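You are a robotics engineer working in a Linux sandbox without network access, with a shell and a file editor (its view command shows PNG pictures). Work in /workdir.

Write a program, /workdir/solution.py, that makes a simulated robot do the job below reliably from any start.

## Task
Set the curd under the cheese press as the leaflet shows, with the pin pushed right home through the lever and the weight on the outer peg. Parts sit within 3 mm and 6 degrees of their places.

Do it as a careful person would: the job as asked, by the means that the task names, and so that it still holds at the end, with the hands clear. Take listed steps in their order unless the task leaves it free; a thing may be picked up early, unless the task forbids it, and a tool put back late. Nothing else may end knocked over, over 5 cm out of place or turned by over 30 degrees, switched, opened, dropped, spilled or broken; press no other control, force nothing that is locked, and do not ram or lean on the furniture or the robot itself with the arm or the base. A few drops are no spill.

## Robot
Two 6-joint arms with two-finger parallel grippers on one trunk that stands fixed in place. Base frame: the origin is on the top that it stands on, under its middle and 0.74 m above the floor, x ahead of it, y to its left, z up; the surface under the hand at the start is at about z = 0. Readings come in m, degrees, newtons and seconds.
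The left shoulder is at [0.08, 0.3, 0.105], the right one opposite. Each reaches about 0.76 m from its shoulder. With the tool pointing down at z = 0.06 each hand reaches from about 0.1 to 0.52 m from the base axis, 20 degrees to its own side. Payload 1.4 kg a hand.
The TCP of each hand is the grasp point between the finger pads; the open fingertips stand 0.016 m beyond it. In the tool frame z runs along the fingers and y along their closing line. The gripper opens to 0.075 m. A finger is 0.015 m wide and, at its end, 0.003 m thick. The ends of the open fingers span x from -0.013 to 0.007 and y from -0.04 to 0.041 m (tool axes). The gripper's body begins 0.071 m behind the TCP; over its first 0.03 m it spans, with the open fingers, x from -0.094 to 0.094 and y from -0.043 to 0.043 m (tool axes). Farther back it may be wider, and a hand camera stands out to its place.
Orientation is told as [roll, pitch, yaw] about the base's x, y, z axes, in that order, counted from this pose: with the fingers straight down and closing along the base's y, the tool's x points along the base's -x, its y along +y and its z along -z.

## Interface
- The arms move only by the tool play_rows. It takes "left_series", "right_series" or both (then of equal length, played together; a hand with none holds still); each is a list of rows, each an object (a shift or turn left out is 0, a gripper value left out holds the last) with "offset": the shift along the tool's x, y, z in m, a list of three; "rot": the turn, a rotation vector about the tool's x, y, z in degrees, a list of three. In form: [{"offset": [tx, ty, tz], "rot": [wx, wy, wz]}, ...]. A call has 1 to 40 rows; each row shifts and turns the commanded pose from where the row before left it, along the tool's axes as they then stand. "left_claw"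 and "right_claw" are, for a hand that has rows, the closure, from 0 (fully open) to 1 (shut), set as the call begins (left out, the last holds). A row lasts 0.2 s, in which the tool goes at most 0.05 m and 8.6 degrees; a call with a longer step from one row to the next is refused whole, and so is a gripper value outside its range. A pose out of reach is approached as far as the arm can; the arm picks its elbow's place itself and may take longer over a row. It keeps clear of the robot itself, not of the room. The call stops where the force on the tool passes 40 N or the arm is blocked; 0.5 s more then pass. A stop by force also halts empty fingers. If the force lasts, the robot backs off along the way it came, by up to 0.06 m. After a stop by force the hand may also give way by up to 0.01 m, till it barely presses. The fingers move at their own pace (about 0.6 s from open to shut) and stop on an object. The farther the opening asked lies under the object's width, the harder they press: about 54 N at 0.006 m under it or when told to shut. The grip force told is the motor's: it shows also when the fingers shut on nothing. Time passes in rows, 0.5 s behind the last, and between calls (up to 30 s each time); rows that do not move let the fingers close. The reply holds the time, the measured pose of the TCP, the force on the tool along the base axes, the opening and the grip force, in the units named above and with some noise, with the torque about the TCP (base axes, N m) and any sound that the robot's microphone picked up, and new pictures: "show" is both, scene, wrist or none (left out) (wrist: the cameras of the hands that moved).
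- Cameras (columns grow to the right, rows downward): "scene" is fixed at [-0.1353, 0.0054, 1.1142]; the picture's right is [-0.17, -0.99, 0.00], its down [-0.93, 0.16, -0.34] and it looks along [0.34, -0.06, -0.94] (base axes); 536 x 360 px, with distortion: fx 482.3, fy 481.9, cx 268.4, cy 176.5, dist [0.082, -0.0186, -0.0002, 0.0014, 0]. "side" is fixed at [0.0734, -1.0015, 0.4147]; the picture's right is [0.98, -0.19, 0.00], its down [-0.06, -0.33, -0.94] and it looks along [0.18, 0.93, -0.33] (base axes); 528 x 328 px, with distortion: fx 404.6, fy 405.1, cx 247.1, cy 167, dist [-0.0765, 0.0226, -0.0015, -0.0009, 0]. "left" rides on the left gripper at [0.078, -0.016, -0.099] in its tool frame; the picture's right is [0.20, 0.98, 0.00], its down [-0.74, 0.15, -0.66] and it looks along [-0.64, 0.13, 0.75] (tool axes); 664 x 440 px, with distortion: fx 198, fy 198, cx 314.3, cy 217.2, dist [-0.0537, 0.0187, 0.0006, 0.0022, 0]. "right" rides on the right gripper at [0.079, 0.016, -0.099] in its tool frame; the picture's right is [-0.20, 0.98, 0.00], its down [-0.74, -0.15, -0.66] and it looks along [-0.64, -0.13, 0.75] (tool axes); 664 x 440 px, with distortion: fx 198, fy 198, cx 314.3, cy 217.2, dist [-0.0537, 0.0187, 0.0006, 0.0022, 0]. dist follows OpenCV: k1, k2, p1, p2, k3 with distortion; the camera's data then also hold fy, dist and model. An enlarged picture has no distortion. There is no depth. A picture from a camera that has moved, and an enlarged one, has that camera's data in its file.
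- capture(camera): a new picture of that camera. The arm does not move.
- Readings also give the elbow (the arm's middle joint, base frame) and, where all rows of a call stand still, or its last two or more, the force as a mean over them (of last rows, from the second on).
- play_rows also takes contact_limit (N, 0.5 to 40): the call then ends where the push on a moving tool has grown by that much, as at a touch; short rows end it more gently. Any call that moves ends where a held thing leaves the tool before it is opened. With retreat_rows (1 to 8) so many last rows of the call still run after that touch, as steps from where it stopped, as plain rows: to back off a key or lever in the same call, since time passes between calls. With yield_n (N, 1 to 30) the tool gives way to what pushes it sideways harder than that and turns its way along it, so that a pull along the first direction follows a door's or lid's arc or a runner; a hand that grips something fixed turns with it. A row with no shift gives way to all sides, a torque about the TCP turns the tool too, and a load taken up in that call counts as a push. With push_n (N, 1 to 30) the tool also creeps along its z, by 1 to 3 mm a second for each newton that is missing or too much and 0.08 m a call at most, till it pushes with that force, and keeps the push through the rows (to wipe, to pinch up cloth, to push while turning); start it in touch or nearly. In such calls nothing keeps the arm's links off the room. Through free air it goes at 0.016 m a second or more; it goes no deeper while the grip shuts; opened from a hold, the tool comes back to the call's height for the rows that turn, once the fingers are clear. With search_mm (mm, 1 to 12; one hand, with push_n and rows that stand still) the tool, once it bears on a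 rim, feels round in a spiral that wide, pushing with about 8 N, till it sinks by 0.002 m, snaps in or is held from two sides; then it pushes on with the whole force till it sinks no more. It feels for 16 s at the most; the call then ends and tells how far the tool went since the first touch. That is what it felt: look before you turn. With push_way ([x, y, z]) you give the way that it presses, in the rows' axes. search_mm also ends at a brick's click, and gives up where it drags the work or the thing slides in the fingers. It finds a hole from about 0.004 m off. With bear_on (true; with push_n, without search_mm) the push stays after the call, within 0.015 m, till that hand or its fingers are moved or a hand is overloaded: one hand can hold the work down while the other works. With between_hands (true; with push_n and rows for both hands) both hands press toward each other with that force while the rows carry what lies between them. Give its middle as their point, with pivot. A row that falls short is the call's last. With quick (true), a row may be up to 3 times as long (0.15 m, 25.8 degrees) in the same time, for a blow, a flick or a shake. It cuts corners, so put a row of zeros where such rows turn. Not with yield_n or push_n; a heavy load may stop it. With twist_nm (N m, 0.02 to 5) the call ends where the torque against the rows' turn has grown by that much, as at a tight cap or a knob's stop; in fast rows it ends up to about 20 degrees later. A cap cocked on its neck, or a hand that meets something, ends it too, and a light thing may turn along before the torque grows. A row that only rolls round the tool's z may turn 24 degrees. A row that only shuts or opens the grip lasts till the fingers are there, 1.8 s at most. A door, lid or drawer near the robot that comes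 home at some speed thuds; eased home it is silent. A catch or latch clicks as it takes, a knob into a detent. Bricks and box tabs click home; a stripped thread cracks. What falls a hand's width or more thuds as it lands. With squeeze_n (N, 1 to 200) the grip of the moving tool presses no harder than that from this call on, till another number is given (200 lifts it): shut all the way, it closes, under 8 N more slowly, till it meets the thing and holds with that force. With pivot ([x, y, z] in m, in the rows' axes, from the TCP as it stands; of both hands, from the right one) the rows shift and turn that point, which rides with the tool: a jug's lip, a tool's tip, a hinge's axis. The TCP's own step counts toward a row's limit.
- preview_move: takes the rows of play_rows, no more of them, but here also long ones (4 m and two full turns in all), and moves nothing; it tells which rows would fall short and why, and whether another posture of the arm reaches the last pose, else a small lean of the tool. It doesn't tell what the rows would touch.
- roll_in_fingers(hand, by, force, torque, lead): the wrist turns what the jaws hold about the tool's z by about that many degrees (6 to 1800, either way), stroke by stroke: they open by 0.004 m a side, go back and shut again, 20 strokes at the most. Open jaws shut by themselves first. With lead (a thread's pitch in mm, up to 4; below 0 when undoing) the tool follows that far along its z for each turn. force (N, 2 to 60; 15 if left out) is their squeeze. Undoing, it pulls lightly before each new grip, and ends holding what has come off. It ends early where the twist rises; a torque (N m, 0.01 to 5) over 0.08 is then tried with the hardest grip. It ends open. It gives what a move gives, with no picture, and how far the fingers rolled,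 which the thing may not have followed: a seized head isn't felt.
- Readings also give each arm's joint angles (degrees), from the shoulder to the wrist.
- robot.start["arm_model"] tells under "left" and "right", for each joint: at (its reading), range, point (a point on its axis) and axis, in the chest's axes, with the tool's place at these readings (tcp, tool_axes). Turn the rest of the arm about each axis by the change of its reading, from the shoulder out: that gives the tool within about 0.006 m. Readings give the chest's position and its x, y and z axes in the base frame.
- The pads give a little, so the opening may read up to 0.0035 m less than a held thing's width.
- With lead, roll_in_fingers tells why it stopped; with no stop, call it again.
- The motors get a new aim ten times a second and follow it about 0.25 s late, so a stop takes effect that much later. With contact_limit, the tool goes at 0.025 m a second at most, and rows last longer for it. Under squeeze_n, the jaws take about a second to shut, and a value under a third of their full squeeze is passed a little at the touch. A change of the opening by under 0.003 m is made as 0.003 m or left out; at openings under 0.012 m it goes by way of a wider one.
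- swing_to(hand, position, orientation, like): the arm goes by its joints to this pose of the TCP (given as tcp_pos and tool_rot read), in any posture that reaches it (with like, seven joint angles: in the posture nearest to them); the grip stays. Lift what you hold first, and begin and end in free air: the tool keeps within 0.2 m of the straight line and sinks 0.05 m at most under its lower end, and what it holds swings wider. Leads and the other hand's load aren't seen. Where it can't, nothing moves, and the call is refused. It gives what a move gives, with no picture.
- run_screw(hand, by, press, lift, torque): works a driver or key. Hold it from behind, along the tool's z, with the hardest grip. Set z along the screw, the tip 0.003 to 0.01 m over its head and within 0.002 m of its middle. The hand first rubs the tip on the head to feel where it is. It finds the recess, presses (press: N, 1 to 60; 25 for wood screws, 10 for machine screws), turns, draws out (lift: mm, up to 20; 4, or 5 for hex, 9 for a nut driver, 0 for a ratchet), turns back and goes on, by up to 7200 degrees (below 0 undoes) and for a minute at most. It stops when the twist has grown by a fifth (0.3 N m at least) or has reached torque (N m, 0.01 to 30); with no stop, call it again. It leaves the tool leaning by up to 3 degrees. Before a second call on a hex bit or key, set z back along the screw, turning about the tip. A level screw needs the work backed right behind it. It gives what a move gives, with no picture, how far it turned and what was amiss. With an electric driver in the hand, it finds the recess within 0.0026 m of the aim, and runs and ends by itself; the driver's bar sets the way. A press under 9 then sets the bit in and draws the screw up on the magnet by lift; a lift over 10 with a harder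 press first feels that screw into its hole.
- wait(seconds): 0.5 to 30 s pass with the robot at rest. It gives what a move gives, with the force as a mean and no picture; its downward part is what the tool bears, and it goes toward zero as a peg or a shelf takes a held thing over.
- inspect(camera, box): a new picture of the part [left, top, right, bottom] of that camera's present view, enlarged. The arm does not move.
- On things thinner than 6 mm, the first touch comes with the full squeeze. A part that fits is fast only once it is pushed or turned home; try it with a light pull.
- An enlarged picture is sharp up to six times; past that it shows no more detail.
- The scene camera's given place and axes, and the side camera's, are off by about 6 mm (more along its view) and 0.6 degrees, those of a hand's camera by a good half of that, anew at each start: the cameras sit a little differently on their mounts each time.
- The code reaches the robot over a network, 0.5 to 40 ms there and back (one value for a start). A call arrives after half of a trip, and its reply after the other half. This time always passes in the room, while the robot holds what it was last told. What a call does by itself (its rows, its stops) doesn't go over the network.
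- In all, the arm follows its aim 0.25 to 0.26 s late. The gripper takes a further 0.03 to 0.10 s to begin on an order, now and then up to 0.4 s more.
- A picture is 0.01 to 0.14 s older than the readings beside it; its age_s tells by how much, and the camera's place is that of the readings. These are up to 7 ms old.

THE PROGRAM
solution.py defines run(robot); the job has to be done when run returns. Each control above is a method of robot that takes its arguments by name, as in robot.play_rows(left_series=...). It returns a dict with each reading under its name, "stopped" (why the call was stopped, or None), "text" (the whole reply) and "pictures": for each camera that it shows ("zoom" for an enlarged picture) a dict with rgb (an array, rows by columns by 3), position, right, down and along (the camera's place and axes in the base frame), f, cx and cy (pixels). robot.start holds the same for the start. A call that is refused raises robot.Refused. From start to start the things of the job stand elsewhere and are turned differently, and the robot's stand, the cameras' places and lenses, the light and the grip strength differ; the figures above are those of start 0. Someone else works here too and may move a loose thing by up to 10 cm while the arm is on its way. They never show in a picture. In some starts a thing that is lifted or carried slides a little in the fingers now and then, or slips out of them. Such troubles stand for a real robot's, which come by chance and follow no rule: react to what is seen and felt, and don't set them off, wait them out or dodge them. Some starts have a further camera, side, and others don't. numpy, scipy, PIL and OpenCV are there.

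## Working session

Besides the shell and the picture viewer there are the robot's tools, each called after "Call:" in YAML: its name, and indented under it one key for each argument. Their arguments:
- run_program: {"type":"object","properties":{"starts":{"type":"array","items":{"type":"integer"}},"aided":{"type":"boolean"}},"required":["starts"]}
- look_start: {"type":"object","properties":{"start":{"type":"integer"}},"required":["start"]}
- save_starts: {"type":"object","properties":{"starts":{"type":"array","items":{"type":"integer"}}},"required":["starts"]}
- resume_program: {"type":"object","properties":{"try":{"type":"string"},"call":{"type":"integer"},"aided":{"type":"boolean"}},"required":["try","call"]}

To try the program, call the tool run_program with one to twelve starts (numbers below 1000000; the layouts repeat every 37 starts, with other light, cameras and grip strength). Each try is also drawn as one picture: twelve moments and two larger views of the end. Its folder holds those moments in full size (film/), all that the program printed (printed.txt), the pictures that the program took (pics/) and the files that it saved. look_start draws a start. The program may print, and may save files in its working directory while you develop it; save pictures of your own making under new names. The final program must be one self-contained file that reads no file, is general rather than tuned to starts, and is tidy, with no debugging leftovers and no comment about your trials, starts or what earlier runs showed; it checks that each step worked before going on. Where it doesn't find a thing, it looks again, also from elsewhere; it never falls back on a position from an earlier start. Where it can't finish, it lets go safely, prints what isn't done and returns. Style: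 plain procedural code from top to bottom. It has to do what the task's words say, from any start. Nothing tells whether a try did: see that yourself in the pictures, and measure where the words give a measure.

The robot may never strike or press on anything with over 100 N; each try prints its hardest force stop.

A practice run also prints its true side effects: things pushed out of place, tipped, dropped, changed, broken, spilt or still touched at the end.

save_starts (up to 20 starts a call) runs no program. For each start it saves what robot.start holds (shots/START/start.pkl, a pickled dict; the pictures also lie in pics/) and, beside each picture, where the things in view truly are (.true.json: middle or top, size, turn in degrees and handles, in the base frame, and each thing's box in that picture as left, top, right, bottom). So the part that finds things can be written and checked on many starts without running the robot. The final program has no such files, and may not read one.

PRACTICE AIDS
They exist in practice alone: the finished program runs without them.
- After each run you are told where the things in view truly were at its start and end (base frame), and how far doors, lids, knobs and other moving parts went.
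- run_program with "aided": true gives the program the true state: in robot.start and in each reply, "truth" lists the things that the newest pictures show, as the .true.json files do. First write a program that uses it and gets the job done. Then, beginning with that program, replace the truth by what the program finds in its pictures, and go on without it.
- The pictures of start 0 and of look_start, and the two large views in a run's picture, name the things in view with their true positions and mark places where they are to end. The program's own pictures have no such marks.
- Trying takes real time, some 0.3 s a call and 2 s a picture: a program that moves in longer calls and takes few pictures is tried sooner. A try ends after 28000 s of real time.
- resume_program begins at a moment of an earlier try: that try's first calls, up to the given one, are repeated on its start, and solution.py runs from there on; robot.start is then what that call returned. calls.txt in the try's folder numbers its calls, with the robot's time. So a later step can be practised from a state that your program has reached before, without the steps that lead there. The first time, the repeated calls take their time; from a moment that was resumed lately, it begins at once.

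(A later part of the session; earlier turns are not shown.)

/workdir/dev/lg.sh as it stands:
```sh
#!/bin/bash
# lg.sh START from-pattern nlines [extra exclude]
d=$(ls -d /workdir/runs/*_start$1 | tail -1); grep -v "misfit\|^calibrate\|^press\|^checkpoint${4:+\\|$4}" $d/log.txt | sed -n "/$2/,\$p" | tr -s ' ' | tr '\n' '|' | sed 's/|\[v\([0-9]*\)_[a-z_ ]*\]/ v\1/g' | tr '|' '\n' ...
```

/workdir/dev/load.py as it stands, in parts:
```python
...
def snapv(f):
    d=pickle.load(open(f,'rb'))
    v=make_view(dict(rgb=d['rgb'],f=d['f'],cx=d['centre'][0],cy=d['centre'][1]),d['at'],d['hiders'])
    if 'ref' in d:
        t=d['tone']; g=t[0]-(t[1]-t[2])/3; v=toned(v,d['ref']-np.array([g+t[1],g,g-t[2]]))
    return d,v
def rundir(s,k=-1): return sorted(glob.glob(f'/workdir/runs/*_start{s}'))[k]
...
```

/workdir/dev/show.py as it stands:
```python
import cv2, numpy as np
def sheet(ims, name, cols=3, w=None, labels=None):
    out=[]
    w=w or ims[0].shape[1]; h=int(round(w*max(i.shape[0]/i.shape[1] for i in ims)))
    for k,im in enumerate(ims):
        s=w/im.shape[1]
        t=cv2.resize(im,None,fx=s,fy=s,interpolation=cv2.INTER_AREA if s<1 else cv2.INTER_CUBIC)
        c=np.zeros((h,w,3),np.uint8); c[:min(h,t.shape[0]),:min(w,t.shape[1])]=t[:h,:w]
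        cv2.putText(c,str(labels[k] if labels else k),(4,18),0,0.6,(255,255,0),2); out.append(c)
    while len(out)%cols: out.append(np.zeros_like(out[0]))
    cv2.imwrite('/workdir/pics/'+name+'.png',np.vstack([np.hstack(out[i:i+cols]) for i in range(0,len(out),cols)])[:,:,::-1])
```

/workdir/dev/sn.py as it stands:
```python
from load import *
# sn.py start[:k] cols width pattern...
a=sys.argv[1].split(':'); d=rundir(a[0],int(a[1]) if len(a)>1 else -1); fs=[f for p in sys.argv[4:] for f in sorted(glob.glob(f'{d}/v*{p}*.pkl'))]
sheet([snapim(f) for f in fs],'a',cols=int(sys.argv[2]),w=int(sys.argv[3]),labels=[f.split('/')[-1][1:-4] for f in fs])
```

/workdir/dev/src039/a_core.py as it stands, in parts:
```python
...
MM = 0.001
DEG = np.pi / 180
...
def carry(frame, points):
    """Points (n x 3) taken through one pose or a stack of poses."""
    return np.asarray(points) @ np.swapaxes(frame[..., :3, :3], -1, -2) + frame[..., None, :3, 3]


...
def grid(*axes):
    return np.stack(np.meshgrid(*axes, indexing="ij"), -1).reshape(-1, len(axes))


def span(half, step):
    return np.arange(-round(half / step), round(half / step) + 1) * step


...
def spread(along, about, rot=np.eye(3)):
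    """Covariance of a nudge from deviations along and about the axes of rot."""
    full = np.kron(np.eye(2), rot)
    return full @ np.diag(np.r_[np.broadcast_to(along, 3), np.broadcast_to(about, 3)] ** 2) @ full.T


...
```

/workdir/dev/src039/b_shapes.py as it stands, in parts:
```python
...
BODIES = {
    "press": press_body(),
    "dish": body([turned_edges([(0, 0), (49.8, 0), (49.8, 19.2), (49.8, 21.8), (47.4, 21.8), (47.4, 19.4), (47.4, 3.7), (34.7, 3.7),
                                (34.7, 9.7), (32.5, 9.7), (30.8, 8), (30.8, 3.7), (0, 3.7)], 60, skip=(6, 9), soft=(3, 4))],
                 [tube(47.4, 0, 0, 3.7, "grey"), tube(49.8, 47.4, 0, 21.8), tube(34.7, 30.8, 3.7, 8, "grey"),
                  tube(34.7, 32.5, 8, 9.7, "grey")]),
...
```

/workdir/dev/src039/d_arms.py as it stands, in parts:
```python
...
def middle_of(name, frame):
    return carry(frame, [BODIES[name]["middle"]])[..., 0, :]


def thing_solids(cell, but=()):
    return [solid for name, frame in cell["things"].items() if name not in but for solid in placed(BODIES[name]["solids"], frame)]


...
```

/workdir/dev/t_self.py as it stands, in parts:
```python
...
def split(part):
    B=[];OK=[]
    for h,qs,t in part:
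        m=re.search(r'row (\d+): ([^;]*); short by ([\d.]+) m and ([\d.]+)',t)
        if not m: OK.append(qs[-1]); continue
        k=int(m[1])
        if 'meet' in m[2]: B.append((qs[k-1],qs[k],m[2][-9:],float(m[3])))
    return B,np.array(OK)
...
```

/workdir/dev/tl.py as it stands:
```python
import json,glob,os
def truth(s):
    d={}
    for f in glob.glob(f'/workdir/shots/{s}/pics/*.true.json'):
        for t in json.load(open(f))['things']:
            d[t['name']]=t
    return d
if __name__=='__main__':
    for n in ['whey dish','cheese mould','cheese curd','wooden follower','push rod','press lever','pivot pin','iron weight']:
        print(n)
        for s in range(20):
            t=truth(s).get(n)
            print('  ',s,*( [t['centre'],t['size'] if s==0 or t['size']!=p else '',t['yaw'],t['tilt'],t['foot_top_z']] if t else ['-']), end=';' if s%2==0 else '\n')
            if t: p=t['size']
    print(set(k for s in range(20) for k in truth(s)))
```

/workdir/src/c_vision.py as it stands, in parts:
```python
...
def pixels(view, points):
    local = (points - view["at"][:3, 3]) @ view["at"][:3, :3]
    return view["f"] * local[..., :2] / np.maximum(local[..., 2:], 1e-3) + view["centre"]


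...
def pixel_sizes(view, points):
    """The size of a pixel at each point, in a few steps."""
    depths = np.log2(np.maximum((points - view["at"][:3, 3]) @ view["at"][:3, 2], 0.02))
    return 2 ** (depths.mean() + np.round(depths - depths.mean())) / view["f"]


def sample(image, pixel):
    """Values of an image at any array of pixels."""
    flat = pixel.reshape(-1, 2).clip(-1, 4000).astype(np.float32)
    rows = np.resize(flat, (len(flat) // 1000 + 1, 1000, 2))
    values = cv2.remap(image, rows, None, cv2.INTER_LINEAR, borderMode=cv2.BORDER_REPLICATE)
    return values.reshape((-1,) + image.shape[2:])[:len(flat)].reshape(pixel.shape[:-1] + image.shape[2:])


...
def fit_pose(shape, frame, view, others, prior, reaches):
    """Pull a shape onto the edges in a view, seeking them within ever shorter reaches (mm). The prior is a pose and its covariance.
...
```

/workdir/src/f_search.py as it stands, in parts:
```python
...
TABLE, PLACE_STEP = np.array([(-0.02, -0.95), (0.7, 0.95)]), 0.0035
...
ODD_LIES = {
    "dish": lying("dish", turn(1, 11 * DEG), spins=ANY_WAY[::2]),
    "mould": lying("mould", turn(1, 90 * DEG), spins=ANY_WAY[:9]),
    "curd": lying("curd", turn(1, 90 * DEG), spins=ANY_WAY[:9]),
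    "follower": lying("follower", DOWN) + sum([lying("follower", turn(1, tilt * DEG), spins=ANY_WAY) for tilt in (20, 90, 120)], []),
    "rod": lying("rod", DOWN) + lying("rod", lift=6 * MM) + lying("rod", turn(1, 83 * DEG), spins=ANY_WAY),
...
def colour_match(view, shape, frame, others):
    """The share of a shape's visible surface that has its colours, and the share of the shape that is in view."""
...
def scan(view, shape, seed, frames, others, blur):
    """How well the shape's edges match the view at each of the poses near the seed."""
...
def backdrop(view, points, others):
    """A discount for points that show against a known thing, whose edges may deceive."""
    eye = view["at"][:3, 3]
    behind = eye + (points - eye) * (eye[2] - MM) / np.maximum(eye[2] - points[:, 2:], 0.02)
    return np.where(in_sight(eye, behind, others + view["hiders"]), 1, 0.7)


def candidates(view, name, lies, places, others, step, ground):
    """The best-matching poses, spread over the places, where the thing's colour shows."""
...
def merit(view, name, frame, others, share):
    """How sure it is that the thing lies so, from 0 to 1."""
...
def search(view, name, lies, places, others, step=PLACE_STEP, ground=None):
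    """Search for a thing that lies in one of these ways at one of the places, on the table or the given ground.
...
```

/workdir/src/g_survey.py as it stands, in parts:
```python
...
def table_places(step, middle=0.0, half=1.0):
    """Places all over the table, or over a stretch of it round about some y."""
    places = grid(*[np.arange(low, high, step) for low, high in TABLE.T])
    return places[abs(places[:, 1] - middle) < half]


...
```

Call:
run_program:
  starts: [66,68,62,65]

```text
start 66: the program ran to its end; ended at 1127 s after 446 calls; force stops 0; side effects: none; picture: runs/041_start66/film.png
truly, at the start (base frame, m): whey dish middle [0.376, 0.011, 0.011], turned -79.0 degrees; cheese mould middle [0.138, 0.129, 0.035], turned 136.0 degrees; cheese curd middle [0.38, 0.188, 0.024], turned -33.0 degrees; wooden follower middle [0.173, -0.333, 0.018], turned -25.0 degrees; push rod middle [0.145, -0.542, 0.022], turned 128.0 degrees; press lever middle [0.555, -0.353, 0.015], turned -17.0 degrees; pivot pin middle [0.31, -0.417, 0.01], turned 170.0 degrees; iron weight middle [0.33, -0.563, 0.023], turned -95.0 degrees; lever rest middle [0.442, -0.366, 0.007], turned -94.0 degrees; pin rest middle [0.34, -0.439, 0.014], turned -110.0 degrees; curd slate middle [0.275, 0.145, 0.004], turned -90.0 degrees; rod rest middle [0.255, -0.515, 0.01], turned -90.0 degrees; leaflet middle [0.634, -0.035, 0.133], turned -93.0 degrees; ripening cheese middle [0.65, -0.565, 0.034], turned -90.0 degrees; ripening cheese middle [0.65, -0.64, 0.034], turned -90.0 degrees; ripening slats middle [0.65, -0.64, 0.007], turned -90.0 degrees
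truly, at the end (base frame, m): whey dish middle [0.3, -0.184, 0.031], turned -141.0 degrees; cheese mould middle [0.3, -0.184, 0.059], turned 150.0 degrees; cheese curd middle [0.301, -0.185, 0.048], turned -63.0 degrees; wooden follower middle [0.299, -0.184, 0.09], turned -161.0 degrees; push rod middle [0.3, -0.184, 0.116], turned -132.0 degrees; press lever middle [0.556, -0.352, 0.015], turned -17.0 degrees; pivot pin middle [0.303, 0.048, 0.01], turned -70.0 degrees; iron weight middle [0.33, -0.563, 0.023], turned -95.0 degrees
Trouble: the rod is not where it was
Trouble: the rod is not where it was
Trouble: the rod cannot be taken as it lies
Trouble: there is no place to put the lever down
Trouble: there is no place to put the lever down
Trouble: there is no place to put the lever down
Trouble: there is no place to put the lever down
Trouble: there is no place to put the lever down
Trouble: there is no place to put the lever down
Trouble: there is no place to put the lever down
Trouble: there is no place to put the lever down
Trouble: there is no place to put the lever down
Trouble: there is no place to put the lever down
Trouble: there is no place to put the lever down
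Trouble: there is no place to put the lever down
Trouble: there is no place to put the lever down
Trouble: there is no place to put the lever down
Trouble: there is no place to put the lever down
Trouble: there is no place to put the lever down
Not done: lever, pin, weight

start 68: the program ran to its end; ended at 580 s after 476 calls; force stops 0; side effects: none; picture: runs/041_start68/film.png
truly, at the start (base frame, m): whey dish middle [0.414, 0.089, 0.011], turned 86.0 degrees; cheese mould middle [0.203, -0.127, 0.035], turned -132.0 degrees; cheese curd middle [0.298, -0.078, 0.024], turned -81.0 degrees; wooden follower middle [0.099, -0.467, 0.018], turned 134.0 degrees; push rod middle [0.177, -0.575, 0.022], turned 31.0 degrees; press lever middle [0.535, -0.598, 0.035], turned -82.0 degrees; pivot pin middle [0.408, -0.485, 0.01], turned -101.0 degrees; iron weight middle [0.268, -0.72, 0.023], turned 160.0 degrees; leaflet middle [0.569, -0.227, 0.133], turned -89.0 degrees; pin rest middle [0.404, -0.529, 0.014], turned -53.0 degrees; curd slate middle [0.275, 0.045, 0.004], turned -90.0 degrees; rod rest middle [0.255, -0.615, 0.01], turned -90.0 degrees; lever rest middle [0.535, -0.6, 0.007], turned -82.0 degrees
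truly, at the end (base frame, m): whey dish middle [0.301, -0.284, 0.031], turned 112.0 degrees; cheese mould middle [0.3, -0.284, 0.059], turned -27.0 degrees; cheese curd middle [0.301, -0.283, 0.048], turned -35.0 degrees; wooden follower middle [0.3, -0.285, 0.09], turned -105.0 degrees; push rod middle [0.3, -0.285, 0.116], turned 106.0 degrees; press lever middle [0.3, -0.303, 0.158], turned -90.0 degrees; pivot pin middle [0.292, -0.195, 0.15], turned -89.0 degrees; iron weight middle [0.3, -0.406, 0.182], turned -169.0 degrees
The curd is under the press.

start 62: the program ran to its end; ended at 580 s after 463 calls; force stops 0; side effects: none; picture: runs/041_start62/film.png
truly, at the start (base frame, m): whey dish middle [0.137, 0.126, 0.011], turned -113.0 degrees; cheese mould middle [0.449, 0.046, 0.035], turned 61.0 degrees; cheese curd middle [0.409, 0.266, 0.028], turned 179.0 degrees; wooden follower middle [0.204, -0.169, 0.018], turned 10.0 degrees; push rod middle [0.339, -0.21, 0.022], turned -144.0 degrees; press lever middle [0.499, -0.367, 0.014], turned -120.0 degrees; pivot pin middle [0.395, -0.134, 0.01], turned -1.0 degrees; iron weight middle [0.363, -0.406, 0.023], turned 176.0 degrees; lever rest middle [0.436, -0.302, 0.007], turned -89.0 degrees; curd slate middle [0.4, 0.204, 0.004], turned -125.0 degrees; pin rest middle [0.45, -0.161, 0.014], turned -120.0 degrees; rod rest middle [0.255, -0.315, 0.01], turned -90.0 degrees; ripening cheese middle [0.65, -0.365, 0.034], turned -90.0 degrees; ripening cheese middle [0.65, -0.44, 0.034], turned -90.0 degrees; ripening slats middle [0.65, -0.44, 0.007], turned -90.0 degrees; leaflet middle [0.637, 0.073, 0.133], turned -95.0 degrees
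truly, at the end (base frame, m): whey dish middle [0.301, 0.015, 0.031], turned -113.0 degrees; cheese mould middle [0.301, 0.016, 0.059], turned 89.0 degrees; cheese curd middle [0.302, 0.016, 0.048], turned 146.0 degrees; wooden follower middle [0.3, 0.016, 0.09], turned -6.0 degrees; push rod middle [0.3, 0.015, 0.116], turned -99.0 degrees; press lever middle [0.301, -0.003, 0.158], turned -90.0 degrees; pivot pin middle [0.292, 0.105, 0.15], turned -89.0 degrees; iron weight middle [0.301, -0.107, 0.182], turned -150.0 degrees
Trouble: the lever is not in the fingers as it should be
The curd is under the press.

start 65: the program ran to its end; ended at 526 s after 428 calls; force stops 0; side effects: none; picture: runs/041_start65/film.png
truly, at the start (base frame, m): whey dish middle [0.427, 0.168, 0.011], turned 39.0 degrees; cheese mould middle [0.24, 0.224, 0.035], turned 23.0 degrees; cheese curd middle [0.058, 0.143, 0.024], turned -53.0 degrees; wooden follower middle [0.479, -0.164, 0.018], turned -81.0 degrees; push rod middle [0.172, -0.111, 0.022], turned 142.0 degrees; press lever middle [0.516, -0.343, 0.014], turned -75.0 degrees; pivot pin middle [0.329, -0.165, 0.01], turned -135.0 degrees; iron weight middle [0.337, -0.338, 0.023], turned -93.0 degrees; pin rest middle [0.35, -0.225, 0.014], turned -90.0 degrees; lever rest middle [0.449, -0.368, 0.007], turned -60.0 degrees; curd slate middle [0.275, 0.345, 0.004], turned -90.0 degrees; rod rest middle [0.255, -0.315, 0.01], turned -90.0 degrees; ripening cheese middle [0.65, -0.365, 0.034], turned -90.0 degrees; ripening cheese middle [0.65, -0.44, 0.034], turned -90.0 degrees; ripening slats middle [0.65, -0.44, 0.007], turned -90.0 degrees; ripening cheese middle [0.65, -0.515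, 0.034], turned -90.0 degrees
truly, at the end (base frame, m): whey dish middle [0.3, 0.016, 0.031], turned -66.0 degrees; cheese mould middle [0.301, 0.015, 0.059], turned 8.0 degrees; cheese curd middle [0.303, 0.016, 0.048], turned -127.0 degrees; wooden follower middle [0.3, 0.015, 0.09], turned -22.0 degrees; push rod middle [0.3, 0.015, 0.116], turned 157.0 degrees; press lever middle [0.301, -0.003, 0.158], turned -90.0 degrees; pivot pin middle [0.292, 0.105, 0.15], turned 90.0 degrees; iron weight middle [0.3, -0.106, 0.182], turned -47.0 degrees
The curd is under the press.
```

```bash
cd /workdir/dev; ./lg.sh 66 '===== rod' 75 '^settle\|^feel'; echo; ./lg.sh 62 '===== lever' 60
```

```text
===== rod
choose rod [-inf 5.98] 7.48 right None
plan right 5.98 16 [-73. -11. 132. 36. -1. 2.] vetoes 0
look rod 0.0 [ -7.9 -12.1 14.1 0. -0. 0. ] [ 137.5 -555.2 36.6] v059
 leaning rod 0.37 0.38
search near rod 0.38 v060
TROUBLE the rod is not where it was 
===== rod
 leaning rod 0.34 0.41
survey {'leaflet': 0.95, 'cheeses': 0.76, 'dish': 0.89, 'curd': 0.94, 'lever': 0.69, 'follower': 0.88, 'pin': 0.77, 'slate': 0.95, 'weight': 0.9, 'mou
 leaning rod 0.4 0.4
search near rod 0.4 v062
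 leaning rod 0.29 0.38
search near rod 0.38 v063
TEXT 249 play_rows ["left hand out of reach, approached as far as the arm can: row 8 (row 8: the arm can't take that pose from this posture; short by 
 leaning rod 0.35 0.37
search near rod 0.37 v064
 leaning rod 0.35 0.38
search near rod 0.38 v065
 leaning rod 0.35 0.0
search near rod 0.35 v066
 leaning rod 0.39 0.42
search near rod 0.42 v067
 leaning rod 0.32 0.31
search near rod 0.32 v068
 leaning rod 0.32 0.39
search near rod 0.39 v069
 leaning rod 0.3 0.46
search near rod 0.46 v070
choose rod [-inf 3.75] 5.25 right None
plan right 3.75 17 [-39. 51. 69. -12. -29. -10.] vetoes 0
look rod 0.22 [-4.3 -3.1 3. -1.5 -9.2 0.4] [ 650.2 -665.2 67.2] v071
 leaning rod 0.3 0.46
search near rod 0.46 v072
TROUBLE the rod is not where it was 
===== rod
TEXT 283 play_rows ["right hand out of reach, approached as far as the arm can: row 7 (row 7: the arm can't take that pose from this posture; short by
 leaning rod 0.35 0.39
survey {'leaflet': 0.95, 'cheeses': 0.76, 'dish': 0.89, 'curd': 0.94, 'lever': 0.7, 'follower': 0.88, 'pin': 0.78, 'slate': 0.93, 'weight': 0.9, 'moul
 leaning rod 0.38 0.55
search near rod 0.55 v074
choose rod [-inf -inf] -inf left None
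 leaning rod 0.25 0.42
search near rod 0.42 v075
 leaning rod 0.4 0.4
search near rod 0.4 v076
 leaning rod 0.31 0.37
search near rod 0.37 v077
 leaning rod 0.3 0.47
search near rod 0.47 v078
 leaning rod 0.27 0.41
search near rod 0.41 v079
 leaning rod 0.32 0.42
search near rod 0.42 v080
 leaning rod 0.25 0.3
search near rod 0.3 v081
 leaning rod 0.43 0.45
search near rod 0.45 v082
 leaning rod 0.27 0.33
search near rod 0.33 v083
TEXT 332 play_rows ["right hand out of reach, approached as far as the arm can: row 8 (row 8: the arm can't take that pose from this posture; short by
search near rod 0.68 v084
TROUBLE the rod cannot be taken as it lies 
===== rod
choose rod [-inf 5.33] 6.83 right None
plan right 5.33 47 [-73. 10. 121. 57. 5. -31.] vetoes 0
look rod 0.5 [ 2.5 1.4 -0.3 -0.3 -0.1 0.9] [ 82. -494.1 9.5] v085
 leaning rod 0.4 0.33
search near rod 0.4 v086
plan right 5.22 47 [-72. 9. 122. 57. 5. -31.] vetoes 0
look rod 0.48 [ 0.7 0.1 0.3 -0.6 -0.7 0.2] [ 82.8 -493.9 10.2] v087
 leaning rod 0.38 0.31
search near rod 0.38 v088
plan right 5.26 11 [-72. 8. 123. 56. 5. -32.] vetoes 0
closed rod 0.0227 [ 0.3 -0.2 -0.3 0.1 0.1 0.1] v089

===== lever
choose pin [-inf 4.06] 5.56 right None
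choose weight [-inf 5.87] 7.37 right None
choose lever [ -inf -2.11] -0.27 right [107. 33. 10. -58. 48. -69.]
look lever 0.87 [-0.3 1.3 -1.2 0.4 1.3 0.1] [ 499.6 -366.7 11.4] v072
plan right 4.36 317 [-14. 31. 86. 44. 7. 13.] vetoes 0
look lever 0.87 [-0.1 0.5 1.3 -0.5 -0.1 -0.3] [ 499. -366. 13.4] v073
plan right 4.27 317 [-14. 31. 87. 44. 8. 14.] vetoes 0
settle [ 0.34 -0.38 -1.17 0.12 0.17 -0.13] 1
look lever 0.88 [ 0.5 -0.6 -0.7 -0.4 -0.1 -0.3] [ 499. -366.3 13.3] v074
plan right 4.32 317 [-14. 31. 87. 44. 8. 14.] vetoes 0
settle [ 0.69 0.52 -0.51 0.01 0.15 0.08] 4
feel [-0.4 -1.3 -0.9 -0.1 -0.4 0.3] [-5.8 1.6 0. ]
closed lever 0.0068 [-0.6 -1.2 -0.8 -0. -0.1 0.3] v075 v076
grip lever 0.17 0.3 [-4.3 -0.2 5.9 0.6 -5.8 0.1] 0.0068
TROUBLE the lever is not in the fingers as it should be 
plan right 0.44 212 [-43. 12. 112. 39. -8. -34.] vetoes 0 v077 v078
grip lever 0.39 0.39 [-0.4 -0. -0. 0.3 -0.1 -0.2] 0.0071
settle [ 0.35 -0.81 0.11 -0.23 0.02 -0.07] 4
feel [ -2.6 -1.6 -12.2 -0.5 1. 0.6] [0.1 1.2 0.4]
feel [ -3.5 -1.2 -12.3 -0.7 1.6 1. ] [-1.6 1.5 -2.1]
===== lever
choose pin [-inf 4.06] 6.56 right None
choose weight [-inf 5.87] 8.37 right None
choose lever [-inf 3.9] 6.4 right None
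look lever 0.61 [13. -3.4 -6.2 1.3 0.4 -2.4] [ 327.6 -485.3 17.2] v079
plan right 3.33 239 [-54. 13. 119. 40. -20. 48.] vetoes 0
look lever 0.75 [ 2.8 -2. -2.3 -0.9 0.8 -1.1] [ 328.3 -487. 16.9] v080
plan right 3.32 239 [-54. 13. 119. 39. -18. 49.] vetoes 0
settle [ 0.39 -0.4 -0.31 -0.37 0.45 -0.28] 1
look lever 0.8 [ 0.5 1.1 -1.3 -0.3 0.3 0.2] [ 329.2 -485.9 16.2] v081
plan right 3.21 239 [-53. 13. 119. 39. -18. 49.] vetoes 0
settle [-0.24 0.06 -0.17 -0.08 0.1 0.03] 2
feel [-0.5 -0.7 -0.4 0.1 0.2 -0.2] [-0.5 -0.7 1.2]
closed lever 0.0214 [-0.5 -1.2 0.1 0. -0.1 -0. ] v082
grip lever 0.8 0.8 [-0.2 0.6 1.1 0.1 -0.6 -0.2] 0.0214
plan right 2.06 0 [ 72. -0. 162. -72. 63. 91.] vetoes 0 v083
grip lever 0.81 0.81 [-0.4 -0.1 1. 0.1 -0.6 -0. ] 0.0214 v084 v085
grip lever 0.82 0.82 [-0.4 -0. 0.3 0. 0.3 0.1] 0.0214
settle [-0.02 0.08 -0. -0.24 0.01 -0.17] 4
feel [-0.8 0.7 -1.1 0. 0.2 -0.2] [0.3 0. 1.5] v086
grip lever 0.81 0.81 [ 0.4 -0.1 0.2 0. 0.1 0. ] 0.0214
inside lever [1. 4.2 0.3]
feel [-0. -0.4 -0.2 0.2 0.1 -0.3] [1.2 1.7 1.1]
feel [-1.1 1.7 -0.1 -0. 0.1 0.6] [-3.8 -6.6 1.6]
feel [-0.1 0.5 -0.6 0.1 -0.1 0.4] [ 1.1 0.3 -4.5] v087
grip lever 0.75 0.75 [ 0. 0. -0.1 -0. 0.5 0.1] 0.0214
inside lever [0.7 0.3 0.2] v088
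placed lever True 0.69 [-1.8 2.2 -1.6 -0.2 -0.5 -1.3] v089
seated lever [-1.6 2.8 1.4]
===== pin
choose pin [-inf 4.06] 5.56 right None
plan right 4.06 64 [ 13. 18. 109. 49. -8. 105.] vetoes 0
look pin 0.73 [ 0.1 -0.4 -0.3 0.6 -0. 0.9] [ 397.7 -134.3 9.8] v090
plan right 2.69 63 [ 17. 20. 105. 55. 1. 108.] vetoes 0
settle [ 0.61 0.55 0.74 0.03 -0.14 0.26] 2
look pin 0.79 [-0.3 0.6 -0.1 0.1 -0. 0.2] [ 397.3 -133.8 9.8] v091
plan right 2.93 63 [ 17. 20. 105. 55. 1. 108.] vetoes 0
settle [ 0.22 -0.23 0.23 -0.01 -0.13 0.04] 3
feel [ 2.3 1. -1.6 0.2 0.2 -0.2] [-0.3 -0.5 2.5]
```

```bash
cd /workdir/dev; ./lg.sh 66 '===== lever' 60 '^settle\|^feel' | tail -42; python sn.py 62 3 520 074 075 076 077 078 079; cp ../pics/a.png ../pics/b.png;  python sn.py 66 4 400 059 060 061 062 067 070 074 084 085 087
```

```text
===== lever
choose pin [-inf -inf] 5.3 right [292. 42. 10. -16. 89. 16.]
plan right 5.61 44 [-24. 2. 125. 46. 8. 70.] vetoes 0
look pin 0.69 [-0.3 2. 5.4 1.1 -0.1 -6.7] [ 309.6 -415.5 15.2] v097
plan right 5.33 44 [-25. 2. 124. 49. 7. 76.] vetoes 0
look pin 0.75 [ 0.2 -1.7 -3.1 -0.7 0.1 0.1] [ 309.9 -417.2 12.3] v098
plan right 5.38 44 [-24. 2. 125. 48. 8. 76.] vetoes 0
closed pin 0.0185 [ 0.4 -0.1 -0. 0.2 -0.3 0.3] v099
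grip pin 0.96 0.96 [-2. 0.1 2. -0.1 -1. -0.5] 0.0185
plan right 4.98 2 [57. 29. 89. 51. 4. 38.] vetoes 0 v100
grip pin 0.87 0.87 [-0.2 -0.1 0.3 -0. -0. -0. ] 0.0185
===== lever
choose pin [5.3 5.16] 7.8 right None
choose weight [-inf 5.88] 8.38 right None
choose lever [-inf -inf] -2.74 right [198. -85. 10. 51. 60. 86.]
look lever 0.74 [-0.2 -1.1 0. -0.8 -0.4 -0.1] [ 554.3 -353. 15.8] v101
plan right -1.17 166 [-5. 47. 59. 70. -1. 13.] vetoes 0
look lever 0.83 [-0.5 0.2 -1.1 -0. 0.5 0.2] [ 553.9 -352.5 13.8] v102
plan right -1.27 166 [-5. 48. 59. 70. -1. 13.] vetoes 0
look lever 0.84 [ 1.1 -0.7 -0.3 -0.1 -0.2 0. ] [ 555. -353.1 13.8] v103
plan right -1.29 166 [-5. 48. 59. 70. -1. 13.] vetoes 0
closed lever 0.0213 [ 1.4 -0.1 1.3 -0.1 -0.3 0.4] v104
grip lever 0.81 0.81 [ 0.2 -0.3 -0.1 0.3 0.1 -0.1] 0.0213
TROUBLE there is no place to put the lever down 
TROUBLE there is no place to put the lever down 
TROUBLE there is no place to put the lever down 
TROUBLE there is no place to put the lever down 
TROUBLE there is no place to put the lever down 
TROUBLE there is no place to put the lever down 
TROUBLE there is no place to put the lever down 
TROUBLE there is no place to put the lever down 
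TROUBLE there is no place to put the lever down 
TROUBLE there is no place to put the lever down 
TROUBLE there is no place to put the lever down 
TROUBLE there is no place to put the lever down 
TROUBLE there is no place to put the lever down 
TROUBLE there is no place to put the lever down 
TROUBLE there is no place to put the lever down 
TROUBLE there is no place to put the lever down 
END ['dish', 'mould', 'curd', 'follower', 'rod']
```

View /workdir/pics/b.png

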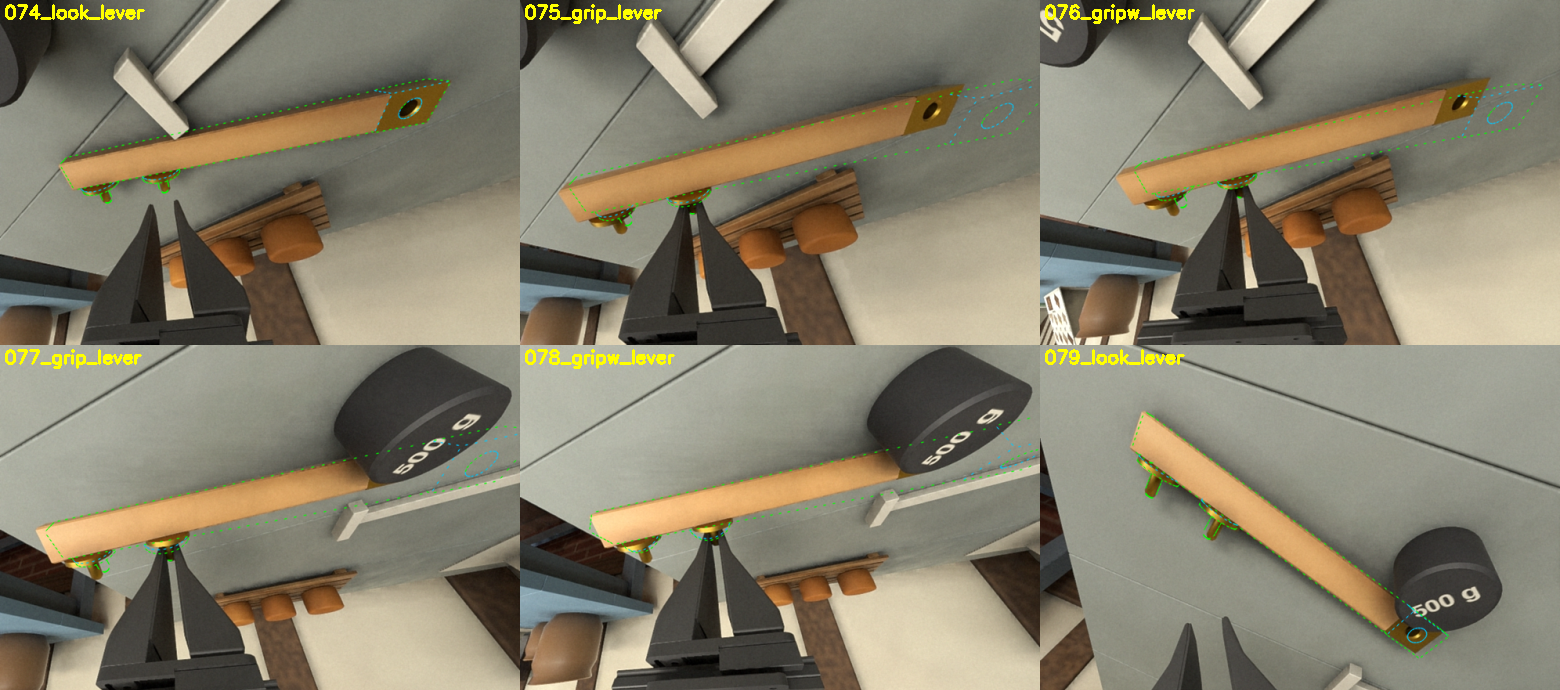

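View /workdir/pics/a.png

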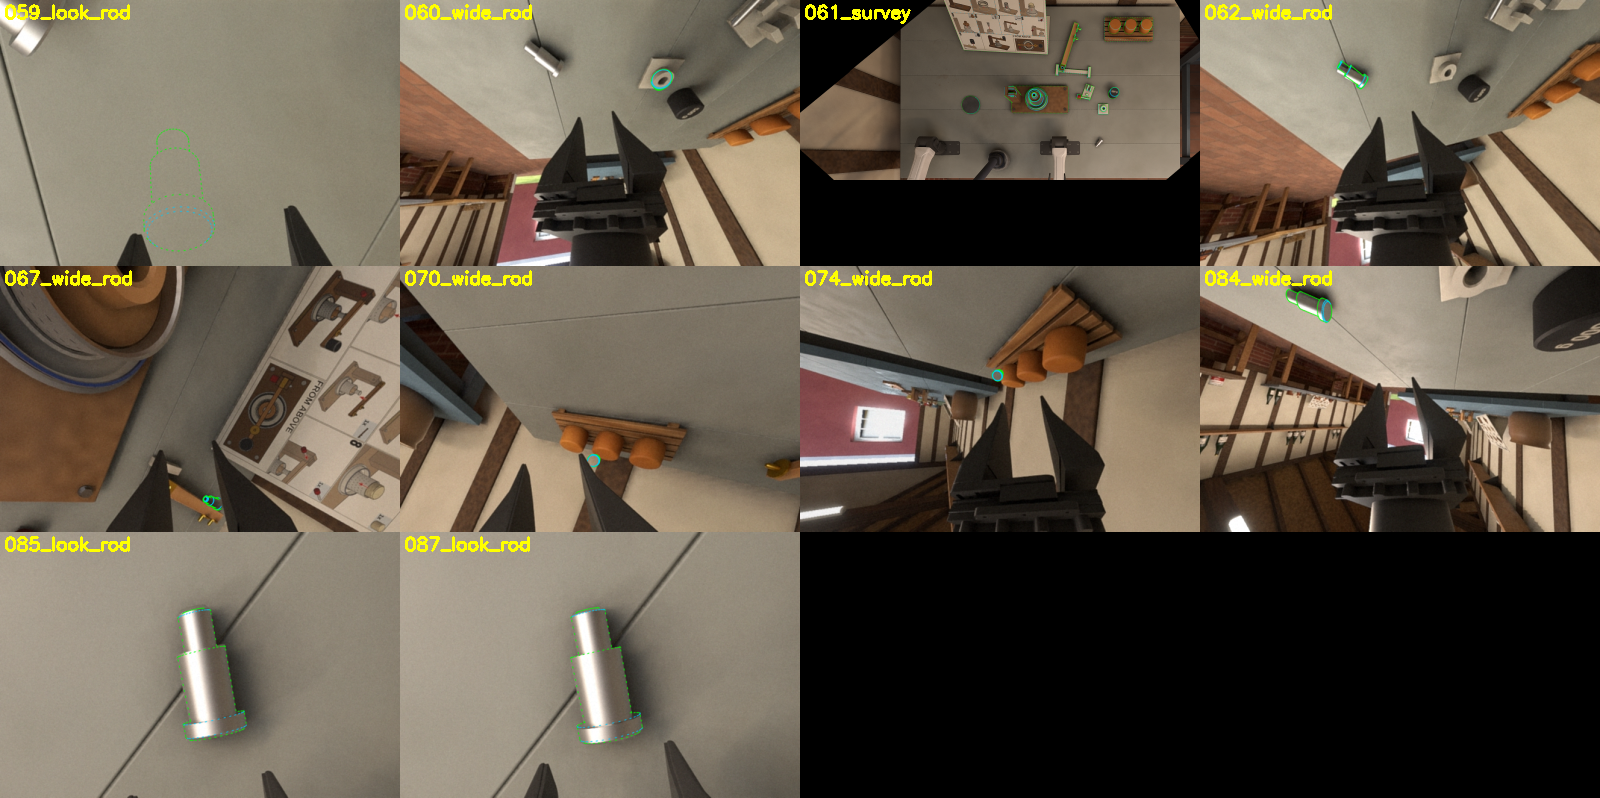

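```bash
cd /workdir/dev; export OMP_NUM_THREADS=1 OPENBLAS_NUM_THREADS=1; cat > t_rod.py <<'E'
from load import *
d=rundir(66); cp=sorted(glob.glob(d+'/cp*_rod.pkl')); print(cp)
cell=pickle.load(open(cp[-1],'rb')); others=thing_solids(cell,['rod'])
true=pickle.load(open(glob.glob(d+'/v087*')[0],'rb'))['things']['rod']
def parts(v,T):
    sh=BODIES['rod']; prior=T,spread(3*MM,3*DEG); F,_,share=fit_pose(sh,T,v,others,prior,(3,2,1.5,1,1))
    c,s=colour_match(v,sh,F,others); e=scan(v,sh,F,F[None],others,MM)[0]; b=backdrop(v,carry(F,sh['skin']),others).mean()
    px=pixels(v,carry(F,sh['skin'])); tone=sample(v['tone'],pixels(v,carry(F,grid(span(.004,.002),span(.004,.002),np.arange(.015,.04,.003)))))
    print('   share %.2f edges %.2f colour %.2f shown %.2f backdrop %.2f merit %.2f'%(share,e,c,s,b,merit(v,'rod',F,others,share)),'px',np.ptp(px,axis=0).round(),'mm/px',(pixel_sizes(v,F[None,:3,3])*1000).round(2),np.percentile(tone,[10,50,90],axis=0).T.round(2).tolist())
ims=[]
for k in '060 061 062 073 084 085 087'.split():
    f=glob.glob(d+f'/v{k}*')[0]; D,v=snapv(f); print(k); parts(v,true)
    c=pixels(v,middle_of('rod',true)).astype(int); r=int(0.045/pixel_sizes(v,true[None,:3,3])[0]); ims.append(cv2.resize(v['rgb'][max(0,c[1]-r):c[1]+r,max(0,c[0]-r):c[0]+r],(300,300),interpolation=cv2.INTER_CUBIC))
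for k in '067 070 072 074 078 082'.split():
    f=glob.glob(d+f'/v{k}*')[0]; D,v=snapv(f); print(k,'false',(middle_of('rod',D['things']['rod'])*1000).round()); parts(v,D['things']['rod'])
sheet(ims,'a',cols=4,w=300)
E
python t_rod.py
```

```text
['/workdir/runs/041_start66/cp222_rod.pkl', '/workdir/runs/041_start66/cp276_rod.pkl', '/workdir/runs/041_start66/cp335_rod.pkl']
060
   share 0.72 edges 0.45 colour 1.00 shown 1.00 backdrop 1.00 merit 0.58 px [66. 63.] mm/px [0.7] [[-0.15, -0.04, 0.63], [-0.03, 0.01, 0.03], [-0.08, -0.02, 0.01]]
061
   share 0.70 edges 0.31 colour 1.00 shown 1.00 backdrop 1.00 merit 0.51 px [41. 45.] mm/px [0.99] [[-0.09, 0.49, 0.91], [-0.05, -0.01, 0.03], [-0.09, -0.05, 0.01]]
062
   share 0.72 edges 0.38 colour 1.00 shown 1.00 backdrop 1.00 merit 0.55 px [51. 40.] mm/px [0.93] [[-0.08, 0.09, 0.75], [-0.04, 0.01, 0.03], [-0.1, -0.02, 0.01]]
073
   share 0.70 edges 0.34 colour 1.00 shown 1.00 backdrop 1.00 merit 0.52 px [41. 45.] mm/px [0.99] [[-0.09, 0.49, 0.91], [-0.05, -0.01, 0.04], [-0.1, -0.06, 0.01]]
084
   share 0.39 edges 0.39 colour 0.99 shown 1.00 backdrop 1.00 merit 0.39 px [77. 55.] mm/px [0.71] [[-0.18, -0.07, 0.12], [-0.01, 0.02, 0.04], [-0.04, -0.01, 0.0]]
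085
   share 0.63 edges 0.38 colour 0.88 shown 1.00 backdrop 1.00 merit 0.50 px [115. 221.] mm/px [0.22] [[-0.12, 0.49, 0.89], [-0.05, 0.01, 0.06], [-0.13, -0.08, 0.0]]
087
   share 0.62 edges 0.40 colour 0.88 shown 1.00 backdrop 1.00 merit 0.51 px [119. 227.] mm/px [0.21] [[-0.1, 0.44, 0.9], [-0.06, 0.01, 0.05], [-0.13, -0.07, 0.01]]
067 false [ 583. -329.   28.]
   share 0.61 edges 0.43 colour 0.87 shown 0.85 backdrop 0.94 merit 0.49 px [34. 23.] mm/px [1.13] [[-0.75, -0.58, -0.43], [0.01, 0.02, 0.04], [0.0, 0.01, 0.03]]
070 false [ 656. -662.   67.]
   share 0.51 edges 0.55 colour 0.86 shown 0.93 backdrop 0.98 merit 0.52 px [21. 20.] mm/px [1.32] [[0.26, 0.28, 0.3], [0.07, 0.07, 0.08], [0.07, 0.07, 0.08]]
072 false [ 715. -596.   22.]
   share 0.52 edges 0.49 colour 0.65 shown 0.90 backdrop 0.97 merit 0.49 px [22. 30.] mm/px [0.99] [[-0.31, -0.02, 0.06], [0.07, 0.08, 0.18], [0.04, 0.05, 0.15]]
074 false [ 623. -758.   27.]
   share 0.58 edges 0.61 colour 0.85 shown 1.00 backdrop 1.00 merit 0.60 px [18. 18.] mm/px [1.6] [[0.03, 0.04, 0.05], [0.02, 0.03, 0.05], [0.01, 0.02, 0.03]]
078 false [ 247. -512.   32.]
   share 0.58 edges 0.75 colour 1.00 shown 0.92 backdrop 0.75 merit 0.50 px [26. 23.] mm/px [1.24] [[-0.59, -0.22, 0.29], [0.05, 0.05, 0.08], [0.01, 0.03, 0.06]]
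082 false [666. 189.  10.]
   share 0.71 edges 0.28 colour 0.94 shown 1.00 backdrop 1.00 merit 0.50 px [17. 34.] mm/px [1.33] [[-0.93, -0.82, -0.79], [0.03, 0.04, 0.06], [0.03, 0.05, 0.08]]
```

View /workdir/pics/a.png

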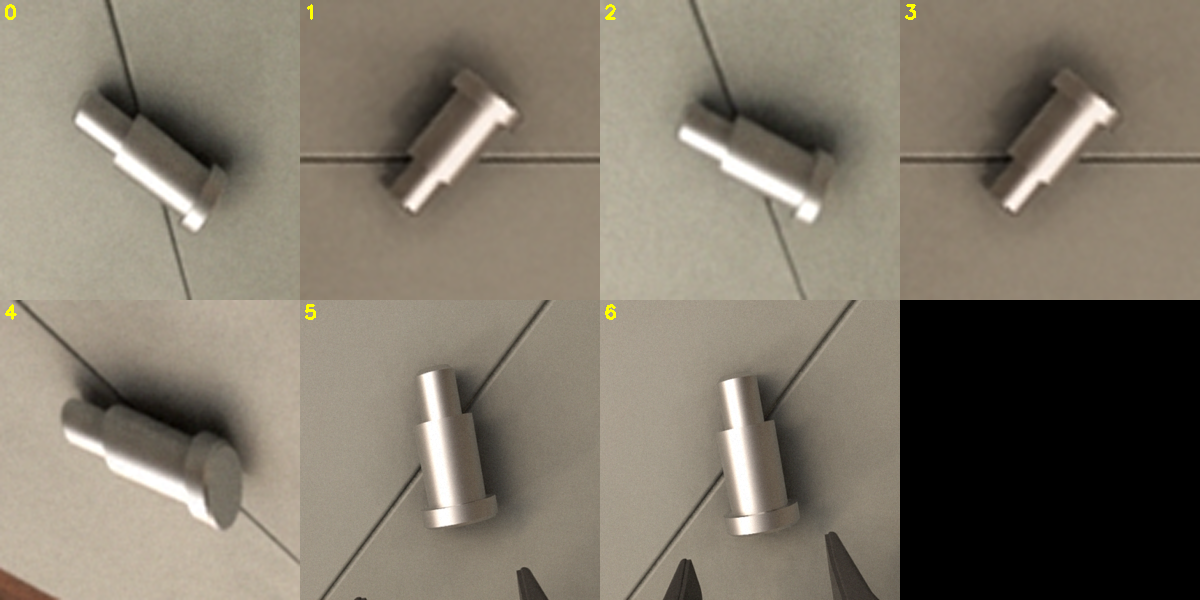

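```bash
cd /workdir/dev; export OMP_NUM_THREADS=1 OPENBLAS_NUM_THREADS=1; cat > t_rod2.py <<'E'
from load import *
d=rundir(66); cp=sorted(glob.glob(d+'/cp*_rod.pkl'))
cell=pickle.load(open(cp[-1],'rb')); others=thing_solids(cell,['rod'])
true=pickle.load(open(glob.glob(d+'/v087*')[0],'rb'))['things']['rod']; sh=BODIES['rod']
print(true[:3,2], middle_of('rod',true), ODD_LIES['rod'][2][:3,2],middle_of('rod',ODD_LIES['rod'][2]))
ims=[]
for k in '060 061 062'.split():
    f=glob.glob(d+f'/v{k}*')[0]; D,v=snapv(f); print(k, 'true score',scan(v,sh,true,true[None],others,0.7*PLACE_STEP))
    places=table_places(PLACE_STEP); places=places[np.linalg.norm(places-(0.14,-.54),axis=1)<0.15]
    for F in candidates(v,'rod',ODD_LIES['rod'],places,others,PLACE_STEP,None):
        print('   ',((middle_of('rod',F)-middle_of('rod',true))*1000).round(),round(np.degrees(np.arccos(F[:3,2]@true[:3,2]))),scan(v,sh,F,F[None],others,0.7*PLACE_STEP).round(2))
    w,F=search(v,'rod',ODD_LIES['rod'],places,others); print('  ->',round(w,2),((middle_of('rod',F)-middle_of('rod',true))*1000).round(),round(np.degrees(np.arccos(F[:3,2]@true[:3,2]))))
E
python t_rod2.py; ./lg.sh 30 '===== rod' 40 '^settle\|^feel'
```

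```text
[ 0.77 -0.62  0.15] [ 0.08 -0.49  0.01] [0.99 0.   0.12] [0.01 0.   0.01]
060 true score [0.23]
    [16.  6. -0.] 129 [0.37]
    [ 5.  1. -0.] 146 [0.4]
    [11. 40. -0.] 105 [0.38]
    [   8. -169.   -0.] 117 [0.39]
    [ 133. -180.   -0.] 7 [-0.07]
    [-14.  44.  -0.] 147 [0.29]
    [ 6. 41. -0.] 125 [0.34]
    [16.  3. -0.] 129 [0.36]
    [17.  6. -0.] 136 [0.38]
    [ 4.  1. -0.] 13 [0.28]
  -> 0.41 [ 1. -1. -1.] 11
061 true score [0.09]
    [174. -19.  18.] 82 [0.63]
    [16.  2. 12.] 98 [0.43]
    [ 8.  6. -0.] 9 [0.3]
    [159.  26.  -0.] 53 [0.25]
    [159. -60.  -0.] 129 [0.23]
    [149. -54.  18.] 82 [0.24]
    [18.  5. -0.] 147 [0.33]
    [14.  3. -0.] 136 [0.29]
    [ 8.  5. -0.] 13 [0.27]
    [ 9. 34. 18.] 82 [0.26]
  -> 0.46 [ 7.  5. -0.] 12
062 true score [0.08]
    [ 4.  1. -0.] 13 [0.38]
    [17.  6. -0.] 136 [0.38]
    [ 4.  3. -0.] 11 [0.17]
    [12.  9. -0.] 9 [0.35]
    [-8. 48. 18.] 82 [0.32]
    [11. 58. -0.] 105 [0.16]
    [   7. -117.   -0.] 109 [0.31]
    [ 5.  1. -0.] 146 [0.38]
    [ -8. -19.  18.] 82 [0.29]
    [ 8. 41. -0.] 117 [0.28]
  -> 0.45 [ 2.  0. -1.] 12
===== rod
choose rod [-inf -inf] 2.43 left [ 230. 231. 7. 97. 35. -109.]
TEXT 213 play_rows ["right hand out of reach, approached as far as the arm can: row 7 (row 7: the arm can't take that pose from this posture; short by
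TEXT 216 play_rows ["left hand out of reach, approached as far as the arm can: row 8 (row 8: the arm can't take that pose from this posture; short by 
TEXT 217 play_rows ["left hand out of reach, approached as far as the arm can: row 2 (row 2: the arm can't take that pose from this posture; short by 
plan left 3.93 101 [-25. 27. 97. 36. 45. 87.] vetoes 0
look rod 0.15 [-12.3 -12.7 14.3 0.8 0.2 0.4] [418.6 18.1 38.3] v059
 leaning rod 0.29 0.41
search near rod 0.41 v060
plan left 2.69 44 [-66. 37. 73. 57. -28. 18.] vetoes 0
look rod 0.17 [10.2 -4.9 13.7 -0.6 -0.2 0.5] [340.6 -32.5 65.7] v061
 leaning rod 0.22 0.43
search near rod 0.43 v062
plan left -0.56 26 [-14. 44. 85. 72. 51. -41.] vetoes 0
look rod 0.13 [ 0.1 -11.8 6.3 0.2 0.3 0.1] [369. 61.7 38.1] v063
 leaning rod 0.29 0.33
search near rod 0.33 v064
TROUBLE the rod is not where it was 
===== rod
 leaning rod 0.46 0.3
survey {'leaflet': 0.89, 'cheeses': 0.76, 'dish': 0.92, 'curd': 0.91, 'lever': 0.82, 'follower': 0.87, 'pin': 0.78, 'slate': 0.98, 'weight': 0.95, 'mo
choose rod [-inf -inf] -inf left None
search near rod 0.59 v066
TROUBLE the rod cannot be taken as it lies 
===== rod
choose rod [5.98 5.84] 7.48 right None
plan right 5.84 15 [ 58. -23. 143. 32. 6. 11.] vetoes 0
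look rod 0.69 [-0.2 -0.3 -0.4 0.2 -0.1 0. ] [194.5 -98. 21.9] v067
plan right 5.8 15 [ 58. -23. 143. 32. 6. 11.] vetoes 0
look rod 0.69 [ 0.2 0.2 0.2 0.2 -0.2 -0. ] [194.6 -97.9 22.1] v068
plan right 5.81 15 [ 57. -23. 143. 32. 6. 11.] vetoes 0
closed rod 0.0229 [ 0.1 1. 2.3 0.2 -0.1 -0.2] v069
grip rod 0.95 0.95 [-0.1 0.6 -0.2 -0.4 0.3 0.2] 0.0229
plan right 2.93 0 [53. 9. 94. 49. 4. 7.] vetoes 0 v070
grip rod 0.97 0.97 [ 0. -0. 0. -0. 0.2 0. ] 0.0229 v071
host follower 0.92 [-0.3 0.7 -0.1 -0.1 0. -0. ] v072 v073
grip rod 0.93 0.93 [-0.3 -0.1 0.3 -0. -0.2 0. ] 0.0229 v074
grip rod 1.0 1.0 [ 0.2 0. -0.3 0. 0.3 -0. ] 0.0229
inside rod [-0.2 1.5 0.1]
centre [-0.2 1.2 -0. ] [3.2 5.7 1.6]
```

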